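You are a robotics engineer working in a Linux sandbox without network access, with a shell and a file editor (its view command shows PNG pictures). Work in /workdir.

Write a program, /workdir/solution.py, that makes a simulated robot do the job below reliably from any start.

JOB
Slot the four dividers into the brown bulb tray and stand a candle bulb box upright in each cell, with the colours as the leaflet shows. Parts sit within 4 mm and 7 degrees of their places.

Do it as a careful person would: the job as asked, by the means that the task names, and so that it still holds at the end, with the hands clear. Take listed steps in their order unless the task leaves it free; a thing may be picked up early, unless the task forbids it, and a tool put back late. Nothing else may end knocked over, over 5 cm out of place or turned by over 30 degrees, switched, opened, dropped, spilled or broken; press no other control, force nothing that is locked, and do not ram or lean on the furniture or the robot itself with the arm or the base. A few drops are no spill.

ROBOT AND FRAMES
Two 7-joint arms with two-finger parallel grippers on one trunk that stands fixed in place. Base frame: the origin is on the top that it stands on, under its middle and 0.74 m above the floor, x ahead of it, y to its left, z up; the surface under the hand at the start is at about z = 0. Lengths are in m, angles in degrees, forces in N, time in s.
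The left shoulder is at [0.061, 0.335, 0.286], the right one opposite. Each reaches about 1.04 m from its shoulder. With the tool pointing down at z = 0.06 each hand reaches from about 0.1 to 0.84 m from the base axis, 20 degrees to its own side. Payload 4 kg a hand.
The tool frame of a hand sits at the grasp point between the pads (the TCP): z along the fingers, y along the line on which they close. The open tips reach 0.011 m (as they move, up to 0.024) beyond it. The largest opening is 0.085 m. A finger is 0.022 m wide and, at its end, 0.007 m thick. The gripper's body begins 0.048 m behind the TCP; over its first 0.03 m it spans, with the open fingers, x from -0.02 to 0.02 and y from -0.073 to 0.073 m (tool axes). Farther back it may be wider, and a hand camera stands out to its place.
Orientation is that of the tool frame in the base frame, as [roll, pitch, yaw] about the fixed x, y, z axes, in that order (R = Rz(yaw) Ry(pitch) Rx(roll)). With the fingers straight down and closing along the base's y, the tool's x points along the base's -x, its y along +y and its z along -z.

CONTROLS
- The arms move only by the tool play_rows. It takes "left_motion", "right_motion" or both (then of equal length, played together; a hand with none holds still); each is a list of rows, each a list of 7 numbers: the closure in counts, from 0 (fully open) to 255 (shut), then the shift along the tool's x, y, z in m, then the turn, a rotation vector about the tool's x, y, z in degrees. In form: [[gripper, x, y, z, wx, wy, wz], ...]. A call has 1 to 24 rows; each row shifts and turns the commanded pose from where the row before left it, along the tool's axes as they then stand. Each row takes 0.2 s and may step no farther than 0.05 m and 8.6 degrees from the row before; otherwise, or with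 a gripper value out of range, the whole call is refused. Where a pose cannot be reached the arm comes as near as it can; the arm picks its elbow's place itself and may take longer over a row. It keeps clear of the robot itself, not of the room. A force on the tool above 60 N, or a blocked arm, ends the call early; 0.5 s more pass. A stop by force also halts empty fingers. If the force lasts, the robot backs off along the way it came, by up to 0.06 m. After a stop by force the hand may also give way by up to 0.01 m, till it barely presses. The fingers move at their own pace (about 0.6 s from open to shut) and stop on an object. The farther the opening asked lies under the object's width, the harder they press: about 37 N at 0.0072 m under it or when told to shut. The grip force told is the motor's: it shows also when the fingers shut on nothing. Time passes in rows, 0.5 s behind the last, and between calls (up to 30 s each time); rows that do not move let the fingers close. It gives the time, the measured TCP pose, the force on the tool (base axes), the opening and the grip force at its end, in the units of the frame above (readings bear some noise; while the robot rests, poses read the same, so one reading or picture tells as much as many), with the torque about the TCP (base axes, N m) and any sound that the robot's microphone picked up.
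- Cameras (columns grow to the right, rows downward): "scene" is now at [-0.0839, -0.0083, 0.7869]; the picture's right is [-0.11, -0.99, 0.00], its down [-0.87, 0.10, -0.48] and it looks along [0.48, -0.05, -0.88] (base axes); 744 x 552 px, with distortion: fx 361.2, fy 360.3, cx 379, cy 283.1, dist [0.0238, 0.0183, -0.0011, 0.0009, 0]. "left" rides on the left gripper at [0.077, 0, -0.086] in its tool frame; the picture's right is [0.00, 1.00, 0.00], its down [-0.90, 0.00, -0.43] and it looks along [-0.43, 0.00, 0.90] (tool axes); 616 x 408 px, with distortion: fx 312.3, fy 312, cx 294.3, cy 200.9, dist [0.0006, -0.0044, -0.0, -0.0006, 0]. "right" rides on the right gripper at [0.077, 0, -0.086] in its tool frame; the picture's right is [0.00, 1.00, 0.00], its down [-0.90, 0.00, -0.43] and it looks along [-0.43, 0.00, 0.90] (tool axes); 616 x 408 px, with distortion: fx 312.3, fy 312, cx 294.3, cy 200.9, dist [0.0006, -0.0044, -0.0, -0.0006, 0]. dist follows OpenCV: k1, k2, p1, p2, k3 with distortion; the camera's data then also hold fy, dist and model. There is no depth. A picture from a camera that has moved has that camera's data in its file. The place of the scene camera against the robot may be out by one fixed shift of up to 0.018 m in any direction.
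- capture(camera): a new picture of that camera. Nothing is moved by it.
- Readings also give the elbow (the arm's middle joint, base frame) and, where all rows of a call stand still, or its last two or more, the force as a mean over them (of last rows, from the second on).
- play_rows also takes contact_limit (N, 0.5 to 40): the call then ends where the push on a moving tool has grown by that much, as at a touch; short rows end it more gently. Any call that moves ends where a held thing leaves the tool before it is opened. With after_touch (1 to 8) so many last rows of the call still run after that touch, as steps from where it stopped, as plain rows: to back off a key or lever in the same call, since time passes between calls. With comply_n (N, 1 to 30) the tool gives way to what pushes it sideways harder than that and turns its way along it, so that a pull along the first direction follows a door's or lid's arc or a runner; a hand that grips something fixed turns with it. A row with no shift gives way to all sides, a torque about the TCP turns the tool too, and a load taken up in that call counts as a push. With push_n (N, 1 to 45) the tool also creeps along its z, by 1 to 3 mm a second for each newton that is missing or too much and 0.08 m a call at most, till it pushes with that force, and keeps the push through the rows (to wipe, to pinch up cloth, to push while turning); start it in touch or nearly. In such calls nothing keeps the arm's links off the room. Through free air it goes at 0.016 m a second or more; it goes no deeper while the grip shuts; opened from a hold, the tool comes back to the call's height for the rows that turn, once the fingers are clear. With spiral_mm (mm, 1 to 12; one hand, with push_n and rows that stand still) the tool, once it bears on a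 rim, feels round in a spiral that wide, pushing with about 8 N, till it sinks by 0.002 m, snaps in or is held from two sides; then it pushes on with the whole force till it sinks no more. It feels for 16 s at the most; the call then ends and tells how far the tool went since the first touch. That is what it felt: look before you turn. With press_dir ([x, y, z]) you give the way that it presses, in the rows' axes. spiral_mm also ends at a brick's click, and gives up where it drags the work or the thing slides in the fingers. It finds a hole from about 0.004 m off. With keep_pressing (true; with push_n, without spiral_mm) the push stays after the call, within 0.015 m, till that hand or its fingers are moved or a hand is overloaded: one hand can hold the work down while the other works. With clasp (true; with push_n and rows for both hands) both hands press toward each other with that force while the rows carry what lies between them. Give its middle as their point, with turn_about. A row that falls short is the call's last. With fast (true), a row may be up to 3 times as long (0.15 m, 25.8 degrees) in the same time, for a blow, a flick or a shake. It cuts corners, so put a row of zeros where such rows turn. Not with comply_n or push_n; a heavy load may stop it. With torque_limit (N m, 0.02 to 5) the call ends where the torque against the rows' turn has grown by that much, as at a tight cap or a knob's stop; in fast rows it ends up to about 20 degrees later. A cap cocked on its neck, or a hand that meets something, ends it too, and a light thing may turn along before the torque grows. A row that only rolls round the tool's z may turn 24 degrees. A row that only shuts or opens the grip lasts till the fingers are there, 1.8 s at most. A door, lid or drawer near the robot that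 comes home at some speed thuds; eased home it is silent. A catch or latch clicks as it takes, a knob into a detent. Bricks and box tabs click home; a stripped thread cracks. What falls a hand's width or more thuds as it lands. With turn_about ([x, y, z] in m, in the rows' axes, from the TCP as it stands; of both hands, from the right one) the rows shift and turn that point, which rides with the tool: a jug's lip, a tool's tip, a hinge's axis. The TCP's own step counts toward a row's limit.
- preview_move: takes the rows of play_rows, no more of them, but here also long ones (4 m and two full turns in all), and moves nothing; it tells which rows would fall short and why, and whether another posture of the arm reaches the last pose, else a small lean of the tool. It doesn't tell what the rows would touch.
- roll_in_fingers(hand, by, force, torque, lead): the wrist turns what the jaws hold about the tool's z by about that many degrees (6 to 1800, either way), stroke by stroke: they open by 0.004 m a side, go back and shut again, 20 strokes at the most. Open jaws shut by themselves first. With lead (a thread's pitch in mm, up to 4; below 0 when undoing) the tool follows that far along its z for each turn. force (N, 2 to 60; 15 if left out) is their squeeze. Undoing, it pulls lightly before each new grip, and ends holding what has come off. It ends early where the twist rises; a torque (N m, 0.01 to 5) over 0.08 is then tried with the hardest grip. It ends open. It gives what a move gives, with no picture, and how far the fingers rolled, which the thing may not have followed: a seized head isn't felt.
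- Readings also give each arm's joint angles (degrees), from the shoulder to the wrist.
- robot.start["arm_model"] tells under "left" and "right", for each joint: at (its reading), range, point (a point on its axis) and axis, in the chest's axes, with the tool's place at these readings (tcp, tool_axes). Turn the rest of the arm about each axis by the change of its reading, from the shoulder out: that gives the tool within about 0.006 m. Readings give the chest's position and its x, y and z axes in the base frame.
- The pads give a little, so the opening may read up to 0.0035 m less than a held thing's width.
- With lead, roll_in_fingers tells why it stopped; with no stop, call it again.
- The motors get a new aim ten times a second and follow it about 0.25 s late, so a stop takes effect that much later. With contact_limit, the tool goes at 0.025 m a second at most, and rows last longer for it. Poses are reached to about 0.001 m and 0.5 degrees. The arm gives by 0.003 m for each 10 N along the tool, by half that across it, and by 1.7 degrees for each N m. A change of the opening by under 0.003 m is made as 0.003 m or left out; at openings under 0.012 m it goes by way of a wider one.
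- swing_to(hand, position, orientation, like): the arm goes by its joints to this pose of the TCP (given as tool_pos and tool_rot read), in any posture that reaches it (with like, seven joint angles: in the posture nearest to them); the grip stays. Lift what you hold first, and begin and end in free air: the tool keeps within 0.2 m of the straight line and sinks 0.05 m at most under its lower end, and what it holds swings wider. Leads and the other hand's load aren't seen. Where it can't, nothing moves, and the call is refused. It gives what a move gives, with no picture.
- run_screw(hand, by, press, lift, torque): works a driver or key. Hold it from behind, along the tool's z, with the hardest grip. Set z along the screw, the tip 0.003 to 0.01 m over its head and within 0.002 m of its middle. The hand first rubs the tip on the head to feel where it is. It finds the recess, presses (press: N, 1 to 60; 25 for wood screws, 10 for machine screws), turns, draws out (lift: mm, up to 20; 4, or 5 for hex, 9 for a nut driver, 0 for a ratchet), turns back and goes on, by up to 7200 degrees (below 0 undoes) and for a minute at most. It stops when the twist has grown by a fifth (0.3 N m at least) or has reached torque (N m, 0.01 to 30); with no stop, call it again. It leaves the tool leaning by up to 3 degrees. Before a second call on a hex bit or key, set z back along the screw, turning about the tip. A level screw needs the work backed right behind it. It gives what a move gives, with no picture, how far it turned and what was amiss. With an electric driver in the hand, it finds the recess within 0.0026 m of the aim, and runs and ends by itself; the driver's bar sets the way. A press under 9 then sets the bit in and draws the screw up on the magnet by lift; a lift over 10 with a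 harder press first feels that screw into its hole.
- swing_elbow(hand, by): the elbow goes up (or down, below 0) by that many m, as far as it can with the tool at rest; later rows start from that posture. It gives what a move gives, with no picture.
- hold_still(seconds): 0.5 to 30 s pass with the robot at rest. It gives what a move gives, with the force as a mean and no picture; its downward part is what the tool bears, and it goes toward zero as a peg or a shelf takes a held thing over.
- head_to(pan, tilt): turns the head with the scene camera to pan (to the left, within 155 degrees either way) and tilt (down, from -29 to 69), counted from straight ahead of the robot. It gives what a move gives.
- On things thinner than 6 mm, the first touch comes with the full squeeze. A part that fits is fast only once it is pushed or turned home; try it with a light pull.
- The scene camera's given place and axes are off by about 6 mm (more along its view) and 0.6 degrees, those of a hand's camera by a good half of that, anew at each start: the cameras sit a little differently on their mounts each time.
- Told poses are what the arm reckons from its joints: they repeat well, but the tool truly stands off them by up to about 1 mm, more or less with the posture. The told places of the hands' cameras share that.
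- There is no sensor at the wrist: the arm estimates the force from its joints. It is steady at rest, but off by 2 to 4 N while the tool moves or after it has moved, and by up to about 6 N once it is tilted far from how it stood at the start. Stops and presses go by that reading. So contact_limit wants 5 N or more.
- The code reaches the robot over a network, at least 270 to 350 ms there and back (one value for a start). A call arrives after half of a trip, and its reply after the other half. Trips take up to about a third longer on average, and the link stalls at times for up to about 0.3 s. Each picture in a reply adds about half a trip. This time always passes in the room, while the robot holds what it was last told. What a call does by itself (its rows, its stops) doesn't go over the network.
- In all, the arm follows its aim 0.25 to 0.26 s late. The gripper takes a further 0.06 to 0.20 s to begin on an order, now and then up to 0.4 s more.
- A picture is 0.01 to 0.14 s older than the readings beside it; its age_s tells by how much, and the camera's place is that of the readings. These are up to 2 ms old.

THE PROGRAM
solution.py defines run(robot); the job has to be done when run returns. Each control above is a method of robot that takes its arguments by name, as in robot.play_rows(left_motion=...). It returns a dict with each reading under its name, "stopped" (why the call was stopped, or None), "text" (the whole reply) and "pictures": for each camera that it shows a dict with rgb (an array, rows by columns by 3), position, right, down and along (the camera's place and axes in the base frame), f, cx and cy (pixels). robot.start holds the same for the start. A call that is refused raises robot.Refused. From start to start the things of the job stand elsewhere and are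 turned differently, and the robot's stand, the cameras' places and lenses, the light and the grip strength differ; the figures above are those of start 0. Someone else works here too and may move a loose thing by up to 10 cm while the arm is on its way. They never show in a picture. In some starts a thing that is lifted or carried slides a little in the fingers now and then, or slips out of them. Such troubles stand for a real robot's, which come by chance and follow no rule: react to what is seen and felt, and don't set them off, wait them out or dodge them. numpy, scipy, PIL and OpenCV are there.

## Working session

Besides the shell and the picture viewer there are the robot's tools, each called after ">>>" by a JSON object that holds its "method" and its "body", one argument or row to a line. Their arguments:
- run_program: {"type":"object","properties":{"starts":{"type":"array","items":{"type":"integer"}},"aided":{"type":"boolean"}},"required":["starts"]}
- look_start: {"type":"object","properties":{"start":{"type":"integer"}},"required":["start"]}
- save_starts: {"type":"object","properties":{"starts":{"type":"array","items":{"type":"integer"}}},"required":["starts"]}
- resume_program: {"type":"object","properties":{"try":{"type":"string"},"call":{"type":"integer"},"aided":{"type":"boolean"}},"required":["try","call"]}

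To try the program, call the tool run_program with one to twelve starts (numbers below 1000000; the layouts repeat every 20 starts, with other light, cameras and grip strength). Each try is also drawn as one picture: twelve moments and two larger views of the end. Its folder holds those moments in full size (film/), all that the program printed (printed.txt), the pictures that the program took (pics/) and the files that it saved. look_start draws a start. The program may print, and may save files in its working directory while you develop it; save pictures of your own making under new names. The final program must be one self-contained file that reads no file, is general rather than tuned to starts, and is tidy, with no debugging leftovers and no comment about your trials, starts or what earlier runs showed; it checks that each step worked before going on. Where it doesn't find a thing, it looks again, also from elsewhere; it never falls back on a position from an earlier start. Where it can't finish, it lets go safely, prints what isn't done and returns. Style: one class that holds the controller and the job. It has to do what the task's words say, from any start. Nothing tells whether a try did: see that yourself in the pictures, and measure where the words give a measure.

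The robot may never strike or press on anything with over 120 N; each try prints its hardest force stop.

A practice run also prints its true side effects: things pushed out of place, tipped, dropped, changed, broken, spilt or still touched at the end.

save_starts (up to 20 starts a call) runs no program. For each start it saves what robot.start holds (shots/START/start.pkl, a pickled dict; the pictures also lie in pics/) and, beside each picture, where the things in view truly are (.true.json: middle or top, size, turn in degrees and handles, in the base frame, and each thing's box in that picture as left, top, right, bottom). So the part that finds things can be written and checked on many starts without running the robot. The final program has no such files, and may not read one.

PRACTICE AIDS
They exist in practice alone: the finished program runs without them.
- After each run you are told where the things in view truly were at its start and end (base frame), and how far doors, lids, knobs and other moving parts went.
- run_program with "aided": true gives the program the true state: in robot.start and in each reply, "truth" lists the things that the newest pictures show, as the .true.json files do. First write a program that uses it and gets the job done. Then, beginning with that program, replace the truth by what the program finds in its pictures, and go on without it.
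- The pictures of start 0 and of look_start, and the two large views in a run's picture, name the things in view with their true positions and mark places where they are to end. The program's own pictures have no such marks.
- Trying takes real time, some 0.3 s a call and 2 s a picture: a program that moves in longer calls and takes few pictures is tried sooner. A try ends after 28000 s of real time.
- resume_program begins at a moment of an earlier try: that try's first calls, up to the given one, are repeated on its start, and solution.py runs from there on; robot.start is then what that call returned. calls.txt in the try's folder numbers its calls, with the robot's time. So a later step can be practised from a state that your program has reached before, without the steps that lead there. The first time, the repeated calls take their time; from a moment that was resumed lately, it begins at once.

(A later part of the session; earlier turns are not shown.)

```bash
cd /workdir; cat dev/aided1.py; cat runs/005_start0/printed.txt | head -150
```

```text
import pickle, time
class Aided(BulbTrayJob):
    log=[]
    def snap(s,cam,tag):
        r=s.robot.capture(camera=cam); s.truth=r['truth']
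        p=dict(r['pictures'][cam]); p['rgb']=cv2.imencode('.png',p['rgb'])[1]
        s.log.append(dict(tag=tag,cam=cam,pic=p,truth=r['truth'],read={k:v for k,v in s.readings.items() if k not in('pictures','truth')}))
        s.update(r['truth']); return r['truth']
    def update(s,T):
        for t in T:
            c,y=np.array(t['centre']),np.radians(t['yaw']); n=t['name']
            if 'tray leaflet' in n: s.leaflet=upright(c[0],c[1],0,y+np.pi/2)@pose((-0.0965,0,0))
            elif 'bulb tray' in n: s.tray=upright(c[0],c[1],0,y+np.pi/2); s.wall=c[1]-0.595
            elif 'rack' in n: s.rack=upright(c[0],c[1],0,y)
        for t in T:
            c,y=np.array(t['centre']),np.radians(t['yaw']); n=t['name']
            if ('box' in n or ' divider' in n) and c[2]<0.052 and np.abs(apply(inverse(s.tray),c)[:2]/TRAY[:2]).max()>0.5:
                L=s.boxes if 'box' in n else s.dividers; kind=n.split()[0]
                m=[b for b in L if b.kind==kind and np.linalg.norm(b.pose[:3,3]-c)<0.015]
                if m: m[0].pose=upright(*c,y)
                else:
                    if getattr(s,'ready',0): print('NEW/MOVED',t)
                    L.append(Record(kind=kind,pose=upright(*c,y),size=BOX if 'box' in n else np.array([DIVIDER_LENGTH[kind],CARD,DIVIDER_HEIGHT])))
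    def held(s,h,tag):
        T=s.snap(h,tag); tool=s.tool(h); ld=s.load[h]
        T=[t for t in T if t['name'].startswith(ld.kind)]
        exp=(tool@ld.in_hand)[:3,3]
        t=min(T,key=lambda t:np.linalg.norm(np.array(t['centre'])-exp),default=None)
        if t: print('   ',tag,'off(tool,mm)',(tool[:3,:3].T@(np.array(t['centre'])-exp)*1000).round(1),t['centre'],t['yaw'],t['tilt'],'w',s.readings[h+'_grip_width'],s.readings[h+'_grasp_force'],'t',s.readings['clock'])
        return t
    def chk(s,r,what):
        if r: print('STOP',what,r,s.readings['text'][-300:])
        return r
    def pick(s,h,thing,grasps,opening,close):
        L=s.boxes if thing.size is BOX else s.dividers
        s.grip(h,opening); plans=[]
        for g,extra in grasps:
            G=thing.pose@g
            for d in ([0,0,0.1],-0.09*G[:3,2]+[0,0,0.04]):
                p=s.plan(h,[shifted(G,d),G],opening,ignore=[thing])
                if p: p.cost+=extra; p.g=g; plans.append(p); break
        p=s.cheapest(plans,'no grasp'); s.swing(h,p.joints); s.chk(s.move(h,p.path[0]),'hover')
        for tag in ('hover','near'):
            T=s.snap(h,tag+' '+thing.kind)
            if not any(t['name'].startswith(thing.kind) and np.linalg.norm(np.array(t['centre'])-thing.pose[:3,3])<0.015 for t in T):
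                L[:]=[x for x in L if x is not thing]; s.snap('scene','lost'); s.move(h,p.path[0]); raise Trouble('gone at '+tag)
            G=thing.pose@p.g
            s.chk(s.move(h,shifted(G,0.45*(p.path[0][:3,3]-p.path[1][:3,3])) if tag=='hover' else G,step=0.015),'down')
        w=s.grip(h,close); thing.in_hand=inverse(s.tool(h))@thing.pose; thing.in_hand[1,3]=0
        L[:]=[x for x in L if x is not thing]; s.load[h]=thing; s.held(h,'gripped')
        r=s.chk(s.move(h,shifted(s.aim[h],[0,0,0.01]),shifted(p.path[0],[0,0,0.025])),'lift'); s.held(h,'lifted')
        if r: raise Trouble(r)
        return p
    def put(s,h,targets,hover,above,stop,opening,ignore):
        ld=s.load[h]; plans=[]
        for T in targets:
            G=T@inverse(ld.in_hand); p=s.plan(h,[shifted(G,[0,0,hover]),shifted(G,[0,0,stop])],s.opening[h],ignore=ignore)
            if p: p.T=T; plans.append(p)
        p=s.cheapest(plans,'no place'); s.swing(h,p.joints); s.move(h,p.path[0]); t=s.held(h,'carried')
        G=p.T@inverse(ld.in_hand); s.chk(s.move(h,shifted(G,[0,0,above])),'above'); s.held(h,'above')
        print('    err',((s.tool(h)@ld.in_hand)[:3,3]-p.T[:3,3]).round(4))
        r=s.move(h,shifted(G,[0,0,stop]),contact_limit=8,step=0.01); print('    down',r,((s.tool(h)@ld.in_hand)[:3,3]-p.T[:3,3]).round(4),s.readings[h+'_ft_force'])
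        s.held(h,'in'); s.grip(h,opening); s.load[h]=None
        s.chk(s.move(h,shifted(s.aim[h],[0,0,0.07])),'up'); T=s.snap(h,'after '+ld.kind)
        t=min(T,key=lambda t:np.linalg.norm(np.array(t['centre'])-p.T[:3,3])); print('    placed',t['name'],(np.array(t['centre'])-p.T[:3,3]).round(4),t['yaw'],t['tilt'])
        ld.pose=p.T
    def job(s):
        s.update(s.robot.start['truth'])
        for h in HANDS:
            t=s.tool(h); s.move(h,shifted(t,[0,0,max(0.01,0.37-t[2,3])]))
        for h in HANDS: s.park(h)
        s.readings=s.robot.head_to(pan=-15,tilt=62); s.snap('scene','scene')
        for h in ('right','left'):
            for x,y,z,f,l in [(0,0,0.26,0,0),(0,0,0.15,0,0),(0,0,0.16,-90,0),(0,0,0.15,180,0),(0,0,0.16,90,0),(0,0,0.2,90,20)]:
                try: s.go(h,s.tray@tool_down((x,y,z),np.radians(f),np.radians(l))); s.snap(h,'cal')
                except Trouble as e: print(e)
            if h=='right':
                for T in [s.leaflet@tool_down((-0.1,-0.13,0.24),0,0.3),tool_down((0.3,-0.2,0.36),0.0),tool_down((0.33,-0.3,0.36),-1.57),tool_down((0.3,-0.33,0.36),-2.6),tool_down((0.28,-0.1,0.36),3.14)]:
                    try: s.go(h,T); s.snap(h,'survey')
                    except Trouble as e: print(e)
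                s.park(h)
        h='left'; s.go(h,tool_down(s.rack[:3,3]+[0,0,0.26],0.9)); s.snap(h,'rack'); s.ready=1
        for kind,y in (('long',0),('short',0),('short',1),('short',-1)):
          for att in range(3):
            try:
                d=[d for d in s.dividers if d.kind==kind][-1]; print(kind)
                gs=[(tool_down((sx*(0.022 if kind=='short' else 0),0,0.029-0.022+0.025),f,0),0) for f,sx in ((0,1),(np.pi,-1))]
                s.pick(h,d,gs,0.02,0)
                Ts=[s.tray@upright(0,y*PITCH[1],TRAY_FLOOR+0.029,a+(np.pi/2 if kind=='long' else 0)) for a in (0,np.pi)]
                s.put(h,Ts,0.1,0.064,-0.003,0.014,['tray']); break
            except Trouble as e:
                print('TROUBLE',e,s.readings['text'][-300:]); s.snap(h,'trouble'); s.snap('scene','trouble')
                if s.load[h]: return
        s.park(h); h='right'
        col=[['orange','blue','blue','green'],['green','blue','blue','orange']]
        for r,c in [(0,0),(0,1),(0,2),(0,3),(1,0),(1,2),(1,1),(1,3)]:
          for att in range(4):
            try:
                b=max([b for b in s.boxes if b.kind==col[r][c]],key=lambda b:min(0.3,np.linalg.norm(b.pose[:2,3]-[0.06,-0.33]))); print(r,c,b.kind,b.pose[:3,3])
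                drop=r==1 and c in(1,3); depth=0.018 if drop else 0.028
                gs=[(tool_down((0,0,0.05-depth+0.012),k*np.pi/2,np.radians(l))@pose((0,0,-0.0118)),abs(l)/10+3*(l!=0)) for k in range(4) for l in (0,12,24,32,40,-40)]
                p=s.pick(h,b,gs,0.056,0.0355)
                if abs(p.g[2,2])<0.99:
                    spots=[np.array([x,y]) for x in np.arange(0.2,0.45,0.03) for y in np.arange(-0.35,-0.05,0.03) if np.hypot(x-0.06,y+0.33)>0.27 and abs(y-s.tray[1,3])>0.17]
                    sp=max(spots,key=lambda q:min([0.12]+[np.linalg.norm(q-o.pose[:2,3]) for o in s.boxes]))
                    s.put(h,[upright(*sp,0.05,k*np.pi/4) for k in range(8)],0.12,0.01,-0.002,0.056,[]); s.snap('scene','staged'); continue
                Ts=[s.tray@upright((0.5-r)*PITCH[0],(c-1.5)*PITCH[1],TRAY_FLOOR+0.05,k*np.pi/2) for k in range(4)]
                Ts=[T for T in Ts if (abs((T@inverse(b.in_hand))[0,1])>0.7)==(r==0)]
                s.put(h,Ts,0.115,0.064,depth+0.002 if drop else -0.003,0.046,['tray']+list(s.seated.values())); s.seated[r,c]=b; break
            except Trouble as e:
                print('TROUBLE',e,s.readings['text'][-300:]); s.snap(h,'trouble'); s.snap('scene','trouble')
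                if s.load[h]: return
        s.go(h,s.tray@tool_down((0,0,0.22),0,0)); s.snap(h,'final'); s.park(h)
def run(robot):
    j=Aided(robot); t=time.time()
    try: j.job()
    finally: pickle.dump(j.log,open('log.pkl','wb')); print('real',time.time()-t)
long
NEW/MOVED {'name': 'long divider', 'centre': [0.363, 0.2, 0.039], 'size': [0.191, 0.003, 0.058], 'yaw': -110.0, 'tilt': 0, 'foot_top_z': [0.01, 0.068]}
    gripped off(tool,mm) [-0.   0.2  0. ] [0.363, 0.2, 0.039] -110.0 0 w 0.0027 31.8 t 129.4
    lifted off(tool,mm) [ 0.4 -0.3  1.1] [0.363, 0.2, 0.164] -110.0 0 w 0.0027 31.4 t 131.9
    carried off(tool,mm) [-0.1 -0.   0.1] [0.34, -0.005, 0.141] -90.0 0 w 0.0027 32.0 t 136.9
    above off(tool,mm) [-0.2  0.2 -0.5] [0.34, -0.005, 0.105] -90.0 0 w 0.0027 32.4 t 138.5
    err [ 0.0002 -0.0002  0.0635]
    down stopped in row 7 (left hand): the force on the tool changed by as much as was asked; the commanded pose now lies on the row's line, as far along as the tool got [ 0.0002 -0.      0.0011] [-2.1, -0.5, 0.4]
    in off(tool,mm) [-0.   0.2  0.1] [0.34, -0.005, 0.042] -90.0 0 w 0.0027 31.9 t 142.8
    placed long divider [0.    0.    0.001] -90.0 0
short
NEW/MOVED {'name': 'short divider', 'centre': [0.326, 0.214, 0.039], 'size': [0.082, 0.003, 0.058], 'yaw': -110.0, 'tilt': 0, 'foot_top_z': [0.01, 0.068]}
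    gripped off(tool,mm) [-0.  0.  0.] [0.326, 0.214, 0.039] -110.0 0 w 0.0027 31.6 t 158.6
    lifted off(tool,mm) [ 1.1 -0.2 -0.7] [0.325, 0.213, 0.165] -110.0 0 w 0.0027 31.7 t 161.0
    carried off(tool,mm) [0.7 0.1 0.4] [0.339, -0.005, 0.141] -180.0 0 w 0.0027 32.1 t 165.7
    above off(tool,mm) [ 0.9  0.1 -0.3] [0.339, -0.005, 0.105] -180.0 0 w 0.0027 31.6 t 167.4
    err [-0.0001 -0.0001  0.0637]
    down stopped in row 7 (left hand): the force on the tool changed by as much as was asked; the commanded pose now lies on the row's line, as far along as the tool got [-0.0003 -0.0003  0.0008] [0.5, 0.7, 0.7]
    in off(tool,mm) [-0.3 -0.7 -0.2] [0.34, -0.006, 0.042] -180.0 0 w 0.0027 31.5 t 171.6
    placed long divider [0.    0.    0.001] -90.0 0
short
TROUBLE gone at hover e: 0.1
right_joint angles: [1.7, -6.0, 1.5, 98.6, 0.3, 87.5, -90.2]
right_elbow: [0.016, -0.337, 0.7042]
left joints allow a turn about the tool's z of: [90.0, -360.0]
chest position: [-0.0001, 0.0, 0.2858]
chest axes: [[1.0, 0.0, 0.0], [0.0, 1.0, 0.0], [0.0, 0.0, 1.0]]
head pan, tilt: [-15.0, 62.0]
short
NEW/MOVED {'name': 'short divider', 'centre': [0.288, 0.227, 0.039], 'size': [0.082, 0.003, 0.058], 'yaw': -110.0, 'tilt': 0, 'foot_top_z': [0.01, 0.068]}
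    gripped off(tool,mm) [-0.  -0.1 -0. ] [0.288, 0.227, 0.039] -110.0 0 w 0.0027 31.5 t 192.8
    lifted off(tool,mm) [-0.4 -0.4 -0.1] [0.288, 0.227, 0.164] -110.0 0 w 0.0027 31.4 t 195.4
    carried off(tool,mm) [-0.1 -0.2  0. ] [0.34, 0.039, 0.141] 180.0 0 w 0.0027 32.0 t 200.4
    above off(tool,mm) [-1.1  0.2  0.1] [0.341, 0.039, 0.105] 180.0 0 w 0.0027 31.0 t 202.0
    err [-0.0001 -0.0002  0.0641]
    down stopped in row 7 (left hand): the force on the tool changed by as much as was asked; the commanded pose now lies on the row's line, as far along as the tool got [0.0004 0.     0.0011] [-1.1, 0.9, 0.7]
    in off(tool,mm) [-0.6 -0.   0.1] [0.341, 0.039, 0.042] 180.0 0 w 0.0027 31.5 t 206.2
    placed short divider [0.001 0.    0.001] 180.0 1
short
TROUBLE gone at hover ce: 0.0
right_joint angles: [1.7, -6.0, 1.5, 98.6, 0.3, 87.5, -90.2]
right_elbow: [0.016, -0.337, 0.704]
left joints allow a turn about the tool's z of: [80.0, -270.0]
chest position: [-0.0001, 0.0, 0.2858]
chest axes: [[1.0, 0.0, 0.0], [0.0, 1.0, 0.0], [0.0, 0.0, 1.0]]
head pan, tilt: [-15.0, 62.0]
short
TROUBLE no grasp ce: 0.0
right_joint angles: [1.7, -6.0, 1.5, 98.6, 0.3, 87.5, -90.2]
right_elbow: [0.016, -0.337, 0.704]
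left joints allow a turn about the tool's z of: [80.0, -270.0]
chest position: [-0.0001, 0.0, 0.2858]
chest axes: [[1.0, 0.0, 0.0], [0.0, 1.0, 0.0], [0.0, 0.0, 1.0]]
head pan, tilt: [-15.0, 62.0]
short
TROUBLE no grasp ce: 0.2
right_joint angles: [1.7, -6.0, 1.5, 98.6, 0.3, 87.5, -90.2]
right_elbow: [0.016, -0.337, 0.704]
left joints allow a turn about the tool's z of: [80.0, -270.0]
chest position: [-0.0001, 0.0, 0.2858]
chest axes: [[1.0, 0.0, 0.0], [0.0, 1.0, 0.0], [0.0, 0.0, 1.0]]
head pan, tilt: [-15.0, 62.0]
0 0 orange [ 0.389 -0.446  0.05 ]
NEW/MOVED {'name': 'orange candle bulb box', 'centre': [0.389, -0.446, 0.05], 'size': [0.038, 0.038, 0.1], 'yaw': 60.0, 'tilt': 0, 'foot_top_z': [0.0, 0.1]}
    gripped off(tool,mm) [ 0.  -0.2 -0. ] [0.389, -0.446, 0.05] 60.0 0 w 0.0376 7.2 t 237.7
    lifted off(tool,mm) [ 0.3 -1.4 -0.4] [0.389, -0.447, 0.175] 60.0 0 w 0.0376 7.3 t 240.2
    carried off(tool,mm) [ 0.3 -0.4 -0.3] [0.363, -0.071, 0.177] 90.0 0 w 0.0376 7.6 t 246.3
    above off(tool,mm) [-0.6 -0.1  0. ] [0.362, -0.071, 0.126] 90.0 0 w 0.0376 7.4 t 248.2
    err [-0.0003 -0.0006  0.064 ]
    down stopped in row 7 (right hand): the force on the tool changed by as much as was asked; the commanded pose now lies on the row's line, as far along as the tool got [0.0007 0.0008 0.0039] [-0.7, -2.1, -1.1]
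    in off(tool,mm) [-0.2 -0.1  1.9] [0.363, -0.07, 0.064] 90.0 0 w 0.0376 7.6 t 252.2
    placed orange candle bulb box [0.0007 0.     0.001 ] 90.0 0
0 1 blue [ 0.382 -0.208  0.05 ]
NEW/MOVED {'name': 'blue candle bulb box', 'centre': [0.382, -0.208, 0.05], 'size': [0.038, 0.038, 0.1], 'yaw': 157.0, 'tilt': 0, 'foot_top_z': [0.0, 0.1]}
    gripped off(tool,mm) [ 0. -0. -0.] [0.382, -0.208, 0.05] 157.0 0 w 0.0376 5.0 t 266.7
    lifted off(tool,mm) [0.2 0.4 0.2] [0.381, -0.208, 0.175] 157.0 0 w 0.0376 4.3 t 269.1
    carried off(tool,mm) [-0.2  0.3 -0.1] [0.362, -0.027, 0.177] -180.0 0 w 0.0376 4.2 t 274.1
    above off(tool,mm) [-0.   0.1 -1. ] [0.362, -0.027, 0.126] -180.0 0 w 0.0376 4.7 t 276.0
    err [-0.0001 -0.      0.063 ]
    down stopped in row 7 (right hand): the force on the tool changed by as much as was asked; the commanded pose now lies on the row's line, as far along as the tool got [-0.0003 -0.0001  0.0005] [-0.2, -1.7, 3.8]
    in off(tool,mm) [-0.1 -0.1 -0.5] [0.362, -0.027, 0.063] -180.0 0 w 0.0376 4.6 t 280.2
    placed blue candle bulb box [-0.0003  0.      0.001 ] -180.0 0
0 2 blue [ 0.382 -0.208  0.05 ]
TROUBLE gone at hover .1
right_joint angles: [21.4, 12.9, 1.4, 114.4, -0.7, 52.6, -132.4]
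right_elbow: [0.15, -0.301, 0.6959]
right joints allow a turn about the tool's z of: [50.0, -360.0]
chest position: [-0.0001, 0.0, 0.2858]
chest axes: [[1.0, 0.0, 0.0], [0.0, 1.0, 0.0], [0.0, 0.0, 1.0]]
head pan, tilt: [-15.0, 62.0]
0 2 blue [ 0.351 -0.308  0.05 ]
NEW/MOVED {'name': 'blue candle bulb box', 'centre': [0.351, -0.308, 0.05], 'size': [0.038, 0.038, 0.1], 'yaw': 167.0, 'tilt': 0, 'foot_top_z': [0.0, 0.1]}
    gripped off(tool,mm) [ 0.  -0.5 -0. ] [0.351, -0.308, 0.05] 167.0 0 w 0.0376 7.7 t 308.2
    lifted off(tool,mm) [-0.6 -0.7  0.4] [0.351, -0.307, 0.175] 167.0 0 w 0.0376 7.3 t 310.8
    carried off(tool,mm) [-0.  -0.1  0.1] [0.362, 0.017, 0.177] -90.0 0 w 0.0376 7.2 t 317.7
    above off(tool,mm) [-0.2 -0.5  0. ] [0.362, 0.017, 0.126] -90.0 0 w 0.0376 7.2 t 319.6
    err [0.0002 0.0002 0.064 ]
    down stopped in row 7 (right hand): the force on the tool changed by as much as was asked; the commanded pose now lies on the row's line, as far along as the tool got [0.0006 0.     0.0007] [-0.1, -0.7, 1.6]
    in off(tool,mm) [-0.   0.1 -0.3] [0.363, 0.017, 0.063] -90.0 0 w 0.0376 7.3 t 323.8
    placed blue candle bulb box [0.0007 0.     0.001 ] -90.0 0
0 3 green [ 0.438 -0.342  0.05 ]
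NEW/MOVED {'name': 'green candle bulb box', 'centre': [0.438, -0.342, 0.05], 'size': [0.038, 0.038, 0.1], 'yaw': 166.0, 'tilt': 1, 'foot_top_z': [0.0, 0.1]}
    gripped off(tool,mm) [0.  0.4 0. ] [0.438, -0.342, 0.05] 166.0 1 w 0.0376 4.8 t 339.9
    lifted off(tool,mm) [0.3 0.4 0.2] [0.438, -0.342, 0.175] 166.0 1 w 0.0376 4.5 t 342.4
    carried off(tool,mm) [ 0.4  0.4 -0.5] [0.363, 0.061, 0.178] -90.0 1 w 0.0376 4.9 t 349.9
    above off(tool,mm) [-0.5 -0.2  0.1] [0.362, 0.061, 0.126] -90.0 1 w 0.0376 5.2 t 351.9
    err [-0.      0.0005  0.0641]
    down stopped in row 7 (right hand): the force on the tool changed by as much as was asked; the commanded pose now lies on the row's line, as far along as the tool got [ 0.0005 -0.0006  0.0002] [0.0, -1.0, 2.8]
    in off(tool,mm) [ 0.6  0.2 -0.8] [0.363, 0.061, 0.063] -90.0 0 w 0.0376 4.2 t 356.1
    placed green candle bulb box [ 0.0007 -0.      0.001 ] -90.0 0
1 0 green [ 0.192 -0.044  0.05 ]
NEW/MOVED {'name': 'green candle bulb box', 'centre': [0.192, -0.044, 0.05], 'size': [0.038, 0.038, 0.1], 'yaw': 156.0, 'tilt': 0, 'foot_top_z': [0.0, 0.1]}
    gripped off(tool,mm) [-0.   0.2 -0. ] [0.192, -0.044, 0.05] 156.0 0 w 0.0376 5.2 t 372.0
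    lifted off(tool,mm) [0.2 0.2 2.4] [0.192, -0.044, 0.173] 156.0 0 w 0.0376 4.8 t 374.4
    carried off(tool,mm) [-0.5 -0.8  2. ] [0.317, -0.07, 0.175] 90.0 0 w 0.0376 4.9 t 379.2
    above off(tool,mm) [-0.6 -0.3  1.7] [0.317, -0.071, 0.124] 90.0 0 w 0.0376 5.0 t 381.1
    err [-0.0002 -0.0003  0.0637]
    down stopped in row 2 (right hand): the force on the tool changed by as much as was asked; the commanded pose now lies on the row's line, as far along as the tool got [0.0001 0.0003 0.0587] [-0.7, -1.3, 1.3]
    in off(tool,mm) [-0.9 -0.7 -1.3] [0.317, -0.07, 0.122] 90.0 3 w 0.0376 5.1 t 383.0
    placed orange candle bulb box [0.0452 0.001  0.001 ] 90.0 0
1 2 blue [ 0.351 -0.308  0.05 ]
TROUBLE gone at hover 0
right_joint angles: [5.8, 6.6, 1.8, 122.5, -0.2, 51.0, -16.9]
right_elbow: [0.1088, -0.3299, 0.7041]
right joints allow a turn about the tool's z of: [160.0, -200.0]
chest position: [-0.0001, 0.0, 0.2858]
chest axes: [[1.0, 0.0, 0.0], [0.0, 1.0, 0.0], [0.0, 0.0, 1.0]]
head pan, tilt: [-15.0, 62.0]
1 2 blue [ 0.268 -0.248  0.05 ]
NEW/MOVED {'name': 'blue candle bulb box', 'centre': [0.268, -0.248, 0.05], 'size': [0.038, 0.038, 0.1], 'yaw': 179.0, 'tilt': 0, 'foot_top_z': [0.0, 0.1]}
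    gripped off(tool,mm) [-0.   0.2 -0. ] [0.268, -0.248, 0.05] 179.0 0 w 0.0376 4.6 t 407.7
    lifted off(tool,mm) [ 0.7 -0.6  0.7] [0.269, -0.247, 0.175] 179.0 0 w 0.0376 4.8 t 410.2
TROUBLE the right arm stopped: stopped (right hand): the held thing left the tool; the commanded pose is now the measured one 0.8, 63.4, -52.5]
right_elbow: [0.159, -0.2209, 0.68]
chest position: [-0.0001, 0.0, 0.2858]
chest axes: [[1.0, 0.0, 0.0], [0.0, 1.0, 0.0], [0.0, 0.0, 1.0]]
head pan, tilt: [-15.0, 62.0]
heard: crack, thud
stopped (right hand): the held thing left the tool; the commanded pose is now the measured one
NEW/MOVED {'name': 'blue candle bulb box', 'centre': [0.132, 0.015, 0.016], 'size': [0.038, 0.038, 0.1], 'yaw': -68.0, 'tilt': 89, 'foot_top_z': [-0.003, 0.036]}
NEW/MOVED {'name': 'green candle bulb box', 'centre': [0.232, -0.028, 0.031], 'size': [0.038, 0.038, 0.1], 'yaw': -88.0, 'tilt': 75, 'foot_top_z': [0.0, 0.063]}
real 276.55996012687683
```

View /workdir/runs/005_start0/film.png

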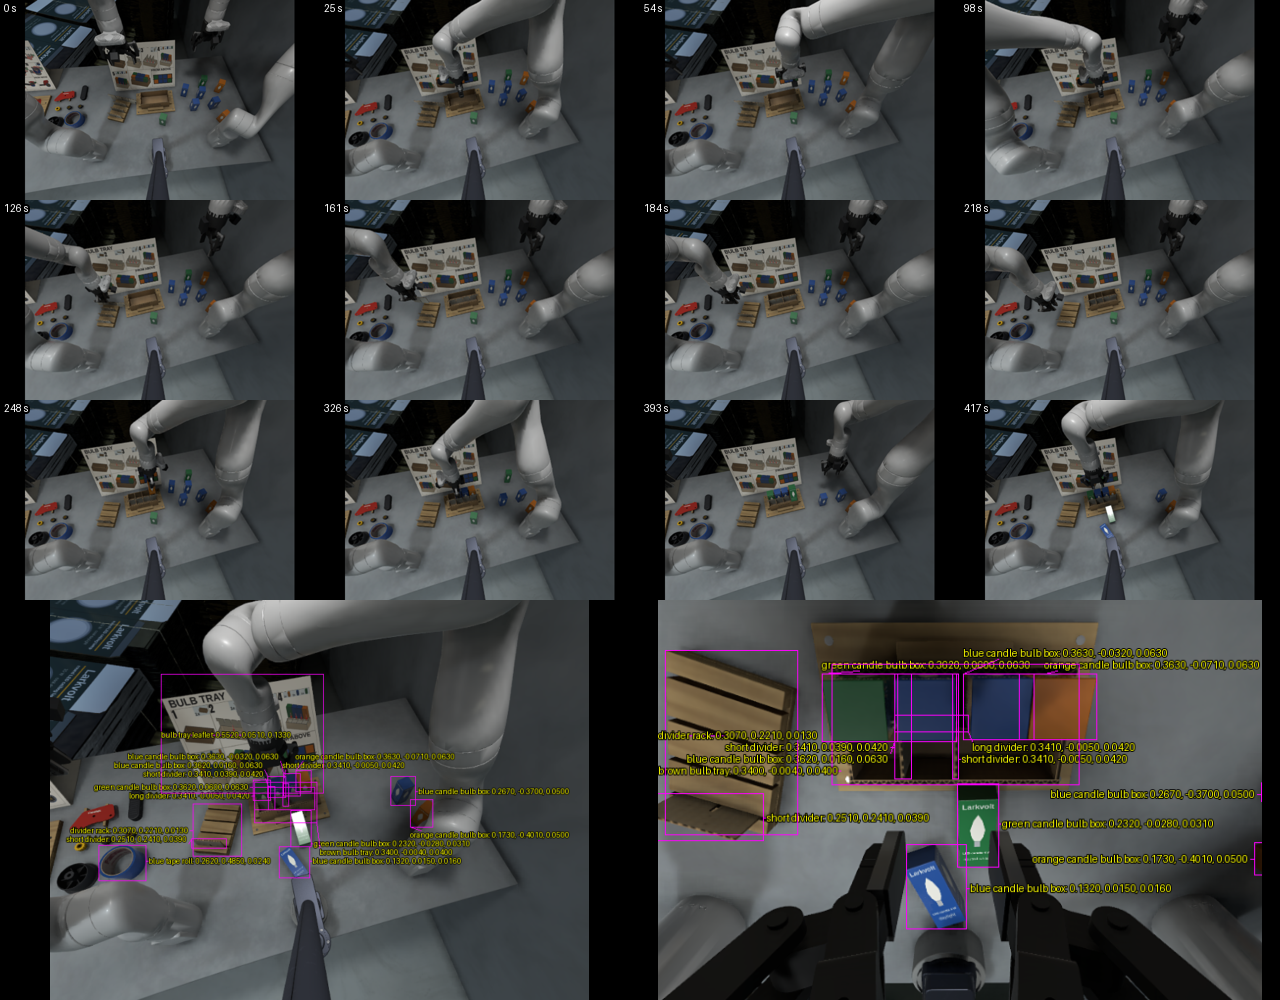

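```bash
cd /workdir; ls runs runs/005_start0 runs/005_start0/pics | head -120; cat dev/cam.py dev/sheet.py dev/truth.py; tail -40 runs/005_start0/calls.txt | cut -c1-260
```

```text
runs:
002_start0
003_start0
004_start0
005_start0

runs/005_start0:
calls.txt
film
film.png
log.pkl
pics
printed.txt
solution.py

runs/005_start0/pics:
000_left.json
000_left.png
000_right.json
000_right.png
000_scene.json
000_scene.png
008_scene.json
008_scene.png
011_right.json
011_right.png
014_right.json
014_right.png
017_right.json
017_right.png
020_right.json
020_right.png
023_right.json
023_right.png
025_right.json
025_right.png
030_right.json
030_right.png
032_right.json
032_right.png
035_right.json
035_right.png
037_right.json
037_right.png
040_right.json
040_right.png
045_left.json
045_left.png
047_left.json
047_left.png
053_left.json
053_left.png
056_left.json
056_left.png
059_left.json
059_left.png
061_left.json
061_left.png
064_left.json
064_left.png
068_left.json
068_left.png
071_left.json
071_left.png
074_left.json
074_left.png
076_left.json
076_left.png
080_left.json
080_left.png
082_left.json
082_left.png
084_left.json
084_left.png
088_left.json
088_left.png
093_left.json
093_left.png
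095_left.json
095_left.png
098_left.json
098_left.png
101_left.json
101_left.png
104_left.json
104_left.png
106_left.json
106_left.png
109_left.json
109_left.png
112_left.json
112_left.png
117_left.json
117_left.png
118_scene.json
118_scene.png
120_left.json
120_left.png
121_scene.json
121_scene.png
125_left.json
125_left.png
127_left.json
127_left.png
130_left.json
130_left.png
133_left.json
133_left.png
136_left.json
136_left.png
138_left.json
138_left.png
141_left.json
141_left.png
144_left.json
144_left.png
148_left.json
148_left.png
149_scene.json
149_scene.png
import numpy as np, cv2, json, pickle
from scipy.spatial.transform import Rotation as Rot
class Cam:
    def __init__(s,p):
        s.p=np.array(p['position'],float); R=np.array([p['right'],p['down'],p['along']],float).T
        u,_,vt=np.linalg.svd(R); s.R=u@vt
        s.K=np.array([[p['f'],0,p['cx']],[0,p.get('fy',p['f']),p['cy']],[0,0,1.]]); s.d=np.array(p.get('dist',[0]*5),float); s.rgb=p.get('rgb')
    def proj(s,X):
        X=np.asarray(X,float); c=(X.reshape(-1,3)-s.p)@s.R
        return cv2.projectPoints(c,np.zeros(3),np.zeros(3),s.K,s.d)[0].reshape(X.shape[:-1]+(2,))
    def ray(s,uv):
        n=cv2.undistortPoints(np.array(uv,float).reshape(-1,1,2),s.K,s.d).reshape(-1,2)
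        return np.c_[n,np.ones(len(n))]@s.R.T
    def onz(s,uv,z):
        r=s.ray(uv); return s.p+r*((z-s.p[2])/r[:,2:3])
    def warp(s,o,a,b,w,h,res,interp=cv2.INTER_CUBIC):
        u,v=np.meshgrid(np.arange(0,w,res),np.arange(0,h,res))
        X=np.array(o)+u[...,None]*np.array(a)+v[...,None]*np.array(b)
        m=s.proj(X).astype(np.float32); return cv2.remap(s.rgb,m[...,0],m[...,1],interp)
def load(f):
    p=json.load(open(f.replace('.png','.json'))); p['rgb']=cv2.imread(f)[...,::-1].copy(); return Cam(p)
import cv2, numpy as np, sys
# usage: sheet.py out cols scale files...
out,cols,sc=sys.argv[1],int(sys.argv[2]),float(sys.argv[3])
ims=[]
for f in sys.argv[4:]:
    i=cv2.imread(f)
    if 'scene' not in f and 'pics/' in f: i=cv2.rotate(i,cv2.ROTATE_180)
    if 'pics/' in f:
        g=np.percentile(i,99); i=np.clip(255*(i/max(g,60))**0.8,0,255).astype(np.uint8)
    i=cv2.resize(i,(int(616*sc),int(616*sc*i.shape[0]/i.shape[1])),interpolation=cv2.INTER_CUBIC if sc>1 else cv2.INTER_AREA)
    cv2.putText(i,f.split('/')[-1],(3,12),0,0.45,(0,255,255),1); ims.append(i)
H=max(i.shape[0] for i in ims)
ims=[np.pad(i,((0,H-i.shape[0]),(0,0),(0,0))) for i in ims]
while len(ims)%cols: ims.append(ims[0]*0)
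cv2.imwrite(out,np.vstack([np.hstack(ims[k:k+cols]) for k in range(0,len(ims),cols)]))
import json, pickle, numpy as np
def truth(i):
    T={}
    for c in ['scene','left','right']:
        for t in json.load(open(f'/workdir/shots/{i}/pics/000_{c}.true.json'))['things']: T[(t['name'],tuple(t['centre']))]=t
    return list(T.values())
def start(i): return pickle.load(open(f'/workdir/shots/{i}/start.pkl','rb'))
236 367.6 s play_rows
237 367.9 s capture
238 369.7 s play_rows
239 372.0 s play_rows
240 372.2 s capture
241 374.4 s play_rows
242 374.7 s capture
243 378.2 s swing_to
244 379.2 s play_rows
245 379.5 s capture
246 381.1 s play_rows
247 381.4 s capture
248 383.0 s play_rows
249 383.3 s capture
250 384.9 s play_rows
251 386.3 s play_rows
252 386.6 s capture
253 388.1 s play_rows
254 391.5 s swing_to
255 392.5 s play_rows
256 392.8 s capture
257 393.3 s capture
258 394.6 s play_rows
259 395.0 s capture
260 395.5 s capture
261 396.9 s play_rows
262 400.3 s swing_to
263 401.3 s play_rows
264 401.6 s capture
265 403.4 s play_rows
266 403.7 s capture
267 405.4 s play_rows
268 407.7 s play_rows
269 408.0 s capture
270 410.2 s play_rows
271 410.5 s capture
272 413.7 s swing_to
273 416.4 s swing_to
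274 416.7 s capture
275 417.1 s capture
```

```bash
cd /workdir; P=runs/005_start0/pics; ls $P | grep png | tr '\n' ' '; python3 dev/sheet.py v/a.png 3 0.8 $P/235_right.png $P/237_right.png $P/240_right.png $P/242_right.png $P/245_right.png $P/247_right.png $P/249_right.png $P/252_right.png $P/257_scene.png
```

```text
000_left.png 000_right.png 000_scene.png 008_scene.png 011_right.png 014_right.png 017_right.png 020_right.png 023_right.png 025_right.png 030_right.png 032_right.png 035_right.png 037_right.png 040_right.png 045_left.png 047_left.png 053_left.png 056_left.png 059_left.png 061_left.png 064_left.png 068_left.png 071_left.png 074_left.png 076_left.png 080_left.png 082_left.png 084_left.png 088_left.png 093_left.png 095_left.png 098_left.png 101_left.png 104_left.png 106_left.png 109_left.png 112_left.png 117_left.png 118_scene.png 120_left.png 121_scene.png 125_left.png 127_left.png 130_left.png 133_left.png 136_left.png 138_left.png 141_left.png 144_left.png 148_left.png 149_scene.png 151_left.png 152_scene.png 154_left.png 155_scene.png 157_left.png 158_scene.png 163_right.png 165_right.png 169_right.png 171_right.png 175_right.png 177_right.png 180_right.png 183_right.png 187_right.png 190_right.png 193_right.png 195_right.png 199_right.png 201_right.png 204_right.png 207_right.png 211_right.png 212_scene.png 214_right.png 215_scene.png 219_right.png 221_right.png 225_right.png 227_right.png 231_right.png 233_right.png 235_right.png 239_right.png 243_right.png 245_right.png 248_right.png 250_right.png 256_right.png 258_right.png 260_right.png 263_right.png 268_right.png 270_right.png 273_right.png 275_right.png 278_right.png 280_right.png 282_right.png 286_right.png 290_right.png 291_scene.png 293_right.png 294_scene.png 298_right.png 300_right.png 303_right.png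 305_right.png 309_right.png 310_scene.png [ WARN:0@0.041] global loadsave.cpp:275 findDecoder imread_('runs/005_start0/pics/237_right.png'): can't open/read file: check file path/integrity
Traceback (most recent call last):
  File "/workdir/dev/sheet.py", line 9, in <module>
    g=np.percentile(i,99); i=np.clip(255*(i/max(g,60))**0.8,0,255).astype(np.uint8)
TypeError: unsupported operand type(s) for -: 'NoneType' and 'NoneType'
```

View /workdir/v/a.png

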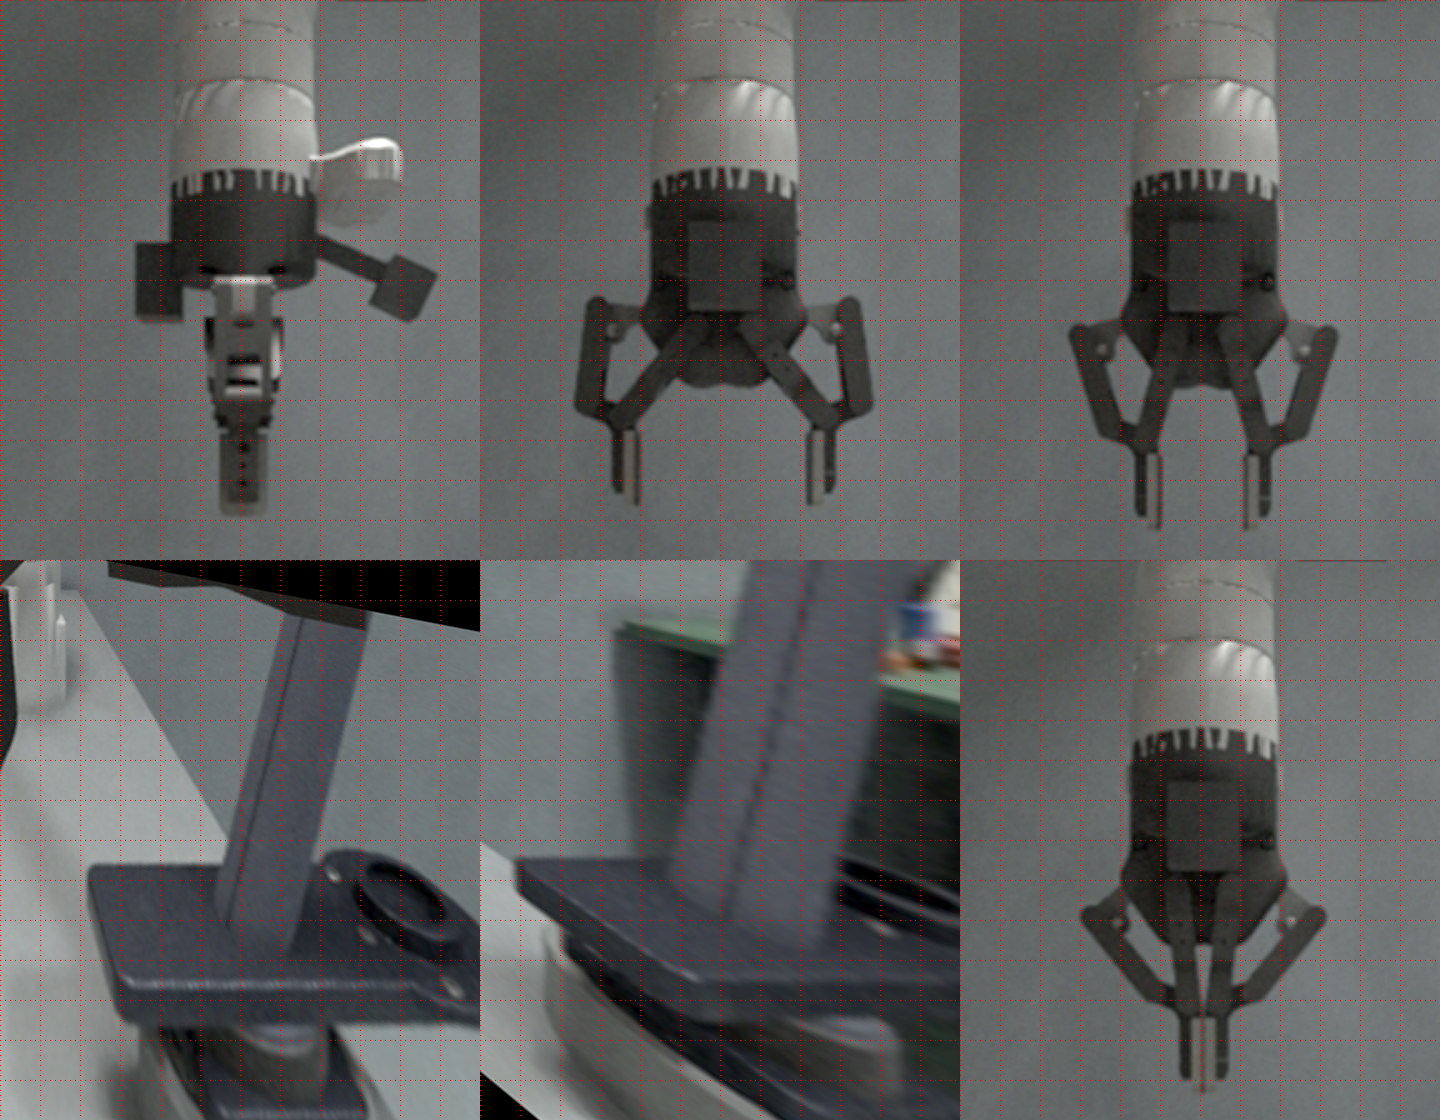

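```bash
cd /workdir; P=runs/005_start0/pics; python3 dev/sheet.py v/a.png 3 0.8 $P/268_right.png $P/270_right.png $P/273_right.png $P/275_right.png $P/278_right.png $P/280_right.png $P/282_right.png $P/286_right.png $P/291_scene.png
```

```text
(no output)
```

View /workdir/v/a.png

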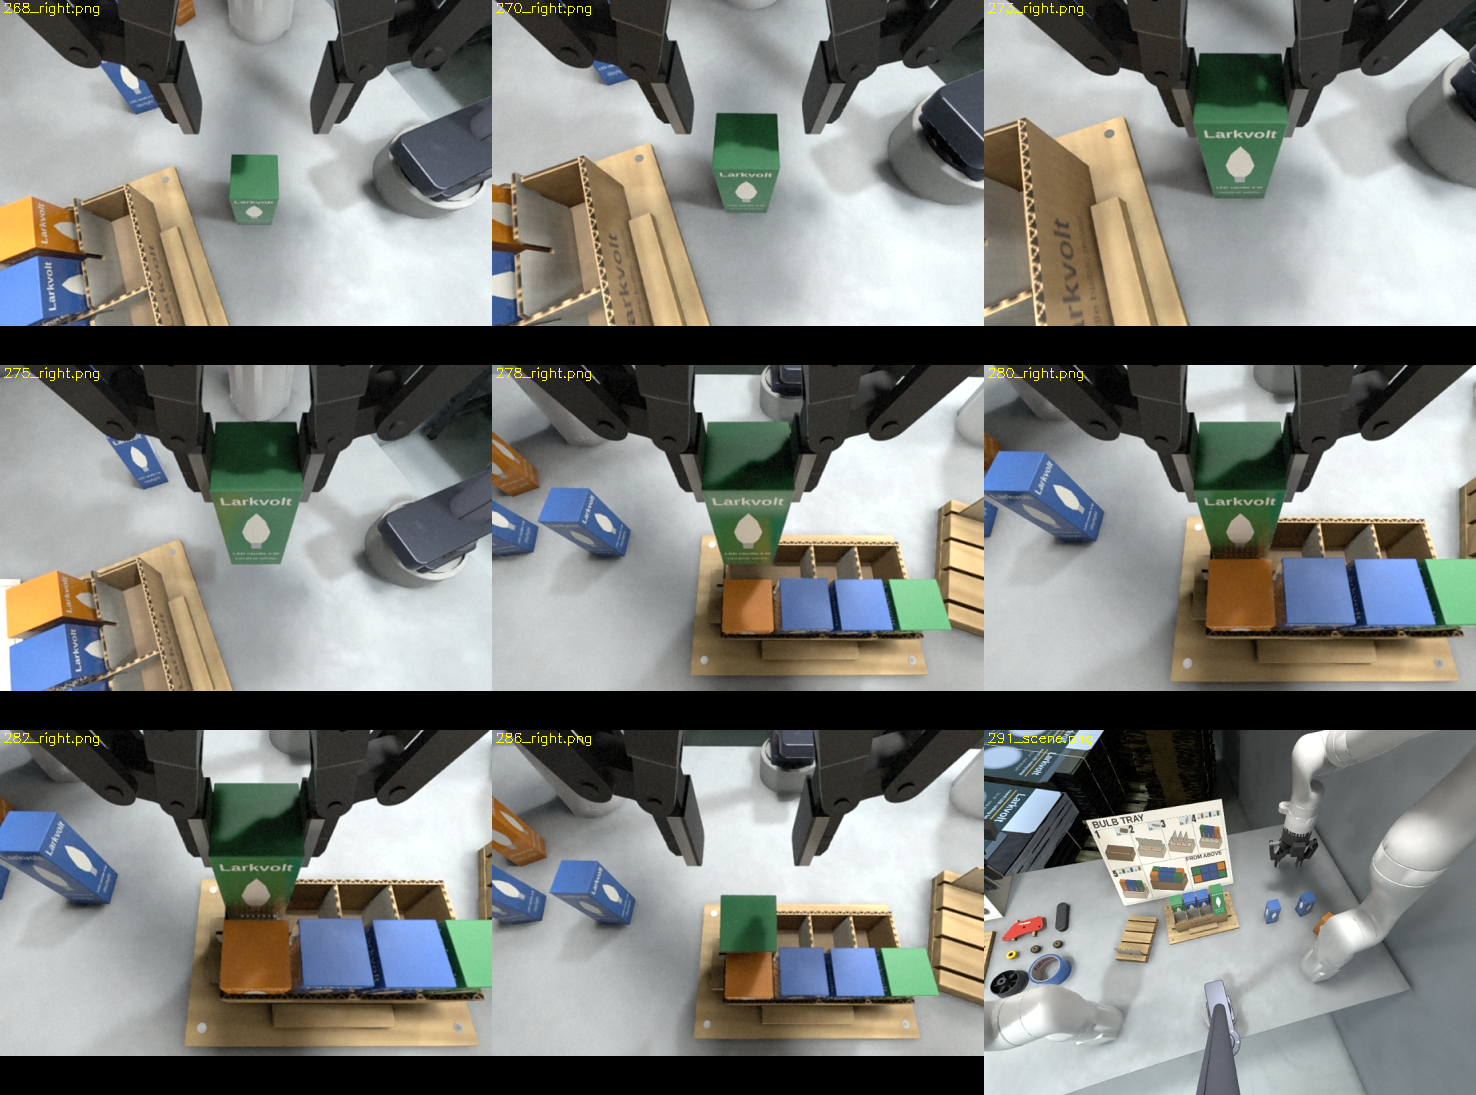

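```bash
cd /workdir; grep -E " 23[0-9]\.[0-9] s" runs/005_start0/calls.txt; cat > solution.py <<'E'
def run(robot):
    for c in [140,145,147,149,151,153,155,157,159,162,165,170,180,255]:
        r=robot.play_rows(right_motion=[[135,0,0,0,0,0,0]]*2)
        r=robot.play_rows(right_motion=[[c,0,0,0,0,0,0]]*2)
        print(c,round(0.085*(1-c/255),4),r['right_grip_width'],r['right_grasp_force'],r['right_ft_force'],[l for l in r['text'].split('\n') if 'heard' in l])
    r=robot.hold_still(seconds=2)
    robot.capture(camera='right')
    r=robot.play_rows(right_motion=[[80,0,0,0,0,0,0]]*2+[[80,0,0,-0.03,0,0,0]]*2)
    robot.capture(camera='right')
E
```

```text
136 230.7 s swing_to
137 231.7 s play_rows
138 232.0 s capture
139 233.8 s play_rows
140 234.1 s capture
141 235.8 s play_rows
142 237.7 s play_rows
143 238.0 s capture
```

>>> {"method": "resume_program", "body": {
  "try": "005_start0",
  "call": 141
}}

```text
start 0: the program ran to its end; ended at 283 s after 32 calls; force stops 0; side effects: candle broken; picture: runs/006_start0/film.png
truly, at the start (base frame, m): long divider middle [0.363, 0.2, 0.039], turned -110.0 degrees; short divider middle [0.251, 0.241, 0.039], turned -110.0 degrees; short divider middle [0.288, 0.227, 0.039], turned -110.0 degrees; short divider middle [0.326, 0.214, 0.039], turned -110.0 degrees; green candle bulb box middle [0.438, -0.342, 0.05], turned 166.0 degrees; blue candle bulb box middle [0.267, -0.37, 0.05], turned 9.0 degrees; blue candle bulb box middle [0.351, -0.308, 0.05], turned 167.0 degrees; orange candle bulb box middle [0.173, -0.401, 0.05], turned -64.0 degrees; orange candle bulb box middle [0.389, -0.446, 0.05], turned 60.0 degrees; blue candle bulb box middle [0.382, -0.208, 0.05], turned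 157.0 degrees; blue candle bulb box middle [0.268, -0.248, 0.05], turned 179.0 degrees; green candle bulb box middle [0.192, -0.044, 0.05], turned 156.0 degrees; bulb tray leaflet middle [0.552, 0.051, 0.133], turned -91.0 degrees; brown bulb tray middle [0.34, -0.005, 0.04], turned -90.0 degrees; divider rack middle [0.307, 0.221, 0.013], turned -110.0 degrees
truly, at the end (base frame, m): long divider middle [0.34, -0.005, 0.042], turned -90.0 degrees; short divider middle [0.251, 0.241, 0.039], turned -110.0 degrees; short divider middle [0.341, 0.039, 0.042], turned 180.0 degrees; short divider middle [0.34, -0.006, 0.042], turned -180.0 degrees; green candle bulb box middle [0.438, -0.342, 0.05], turned 166.0 degrees; blue candle bulb box middle [0.267, -0.37, 0.05], turned 9.0 degrees; blue candle bulb box middle [0.351, -0.308, 0.05], turned 167.0 degrees; orange candle bulb box middle [0.173, -0.401, 0.05], turned -64.0 degrees; orange candle bulb box middle [0.389, -0.446, 0.05], turned 60.0 degrees; blue candle bulb box middle [0.382, -0.208, 0.05], turned 157.0 degrees; blue candle bulb box middle [0.268, -0.248, 0.05], turned 179.0 degrees; green candle bulb box middle [0.192, -0.044, 0.05], turned 156.0 degrees; blue tape roll middle [0.262, 0.485, 0.024], turned -90.0 degrees; black thumb nut middle [0.357, 0.481, 0.008], turned -90.0 degrees; divider rack middle [0.307, 0.221, 0.013], turned -110.0 degrees; grip shell middle [0.465, 0.474, 0.009], turned 0.0 degrees
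140 0.0383 0.0399 0.1 [-1.1, -0.7, 0.2] []
145 0.0367 0.038 1.6 [-1.1, -0.8, 0.3] []
147 0.036 0.0376 5.4 [-1.1, -1.0, 0.5] []
149 0.0353 0.0376 7.2 [-1.0, -0.9, 0.6] []
151 0.0347 0.0372 10.2 [-1.1, -1.0, 0.3] []
153 0.034 0.0372 10.7 [-2.2, -1.0, -0.1] []
155 0.0333 0.0372 13.6 [-2.3, -0.8, -0.5] []
157 0.0327 0.0372 17.8 [-2.7, -0.9, 2.1] []
159 0.032 0.0369 20.5 [-1.5, -0.3, -0.4] []
162 0.031 0.0361 18.2 [-1.4, -0.7, -0.3] []
165 0.03 0.0357 20.0 [-1.7, -0.9, -0.3] []
170 0.0283 0.035 22.4 [-1.9, -0.9, -0.2] []
180 0.025 0.0319 31.4 [-2.3, -0.9, 2.4] ['heard: crack']
255 0.0 0.03 36.7 [-2.6, -0.4, 1.4] []
```

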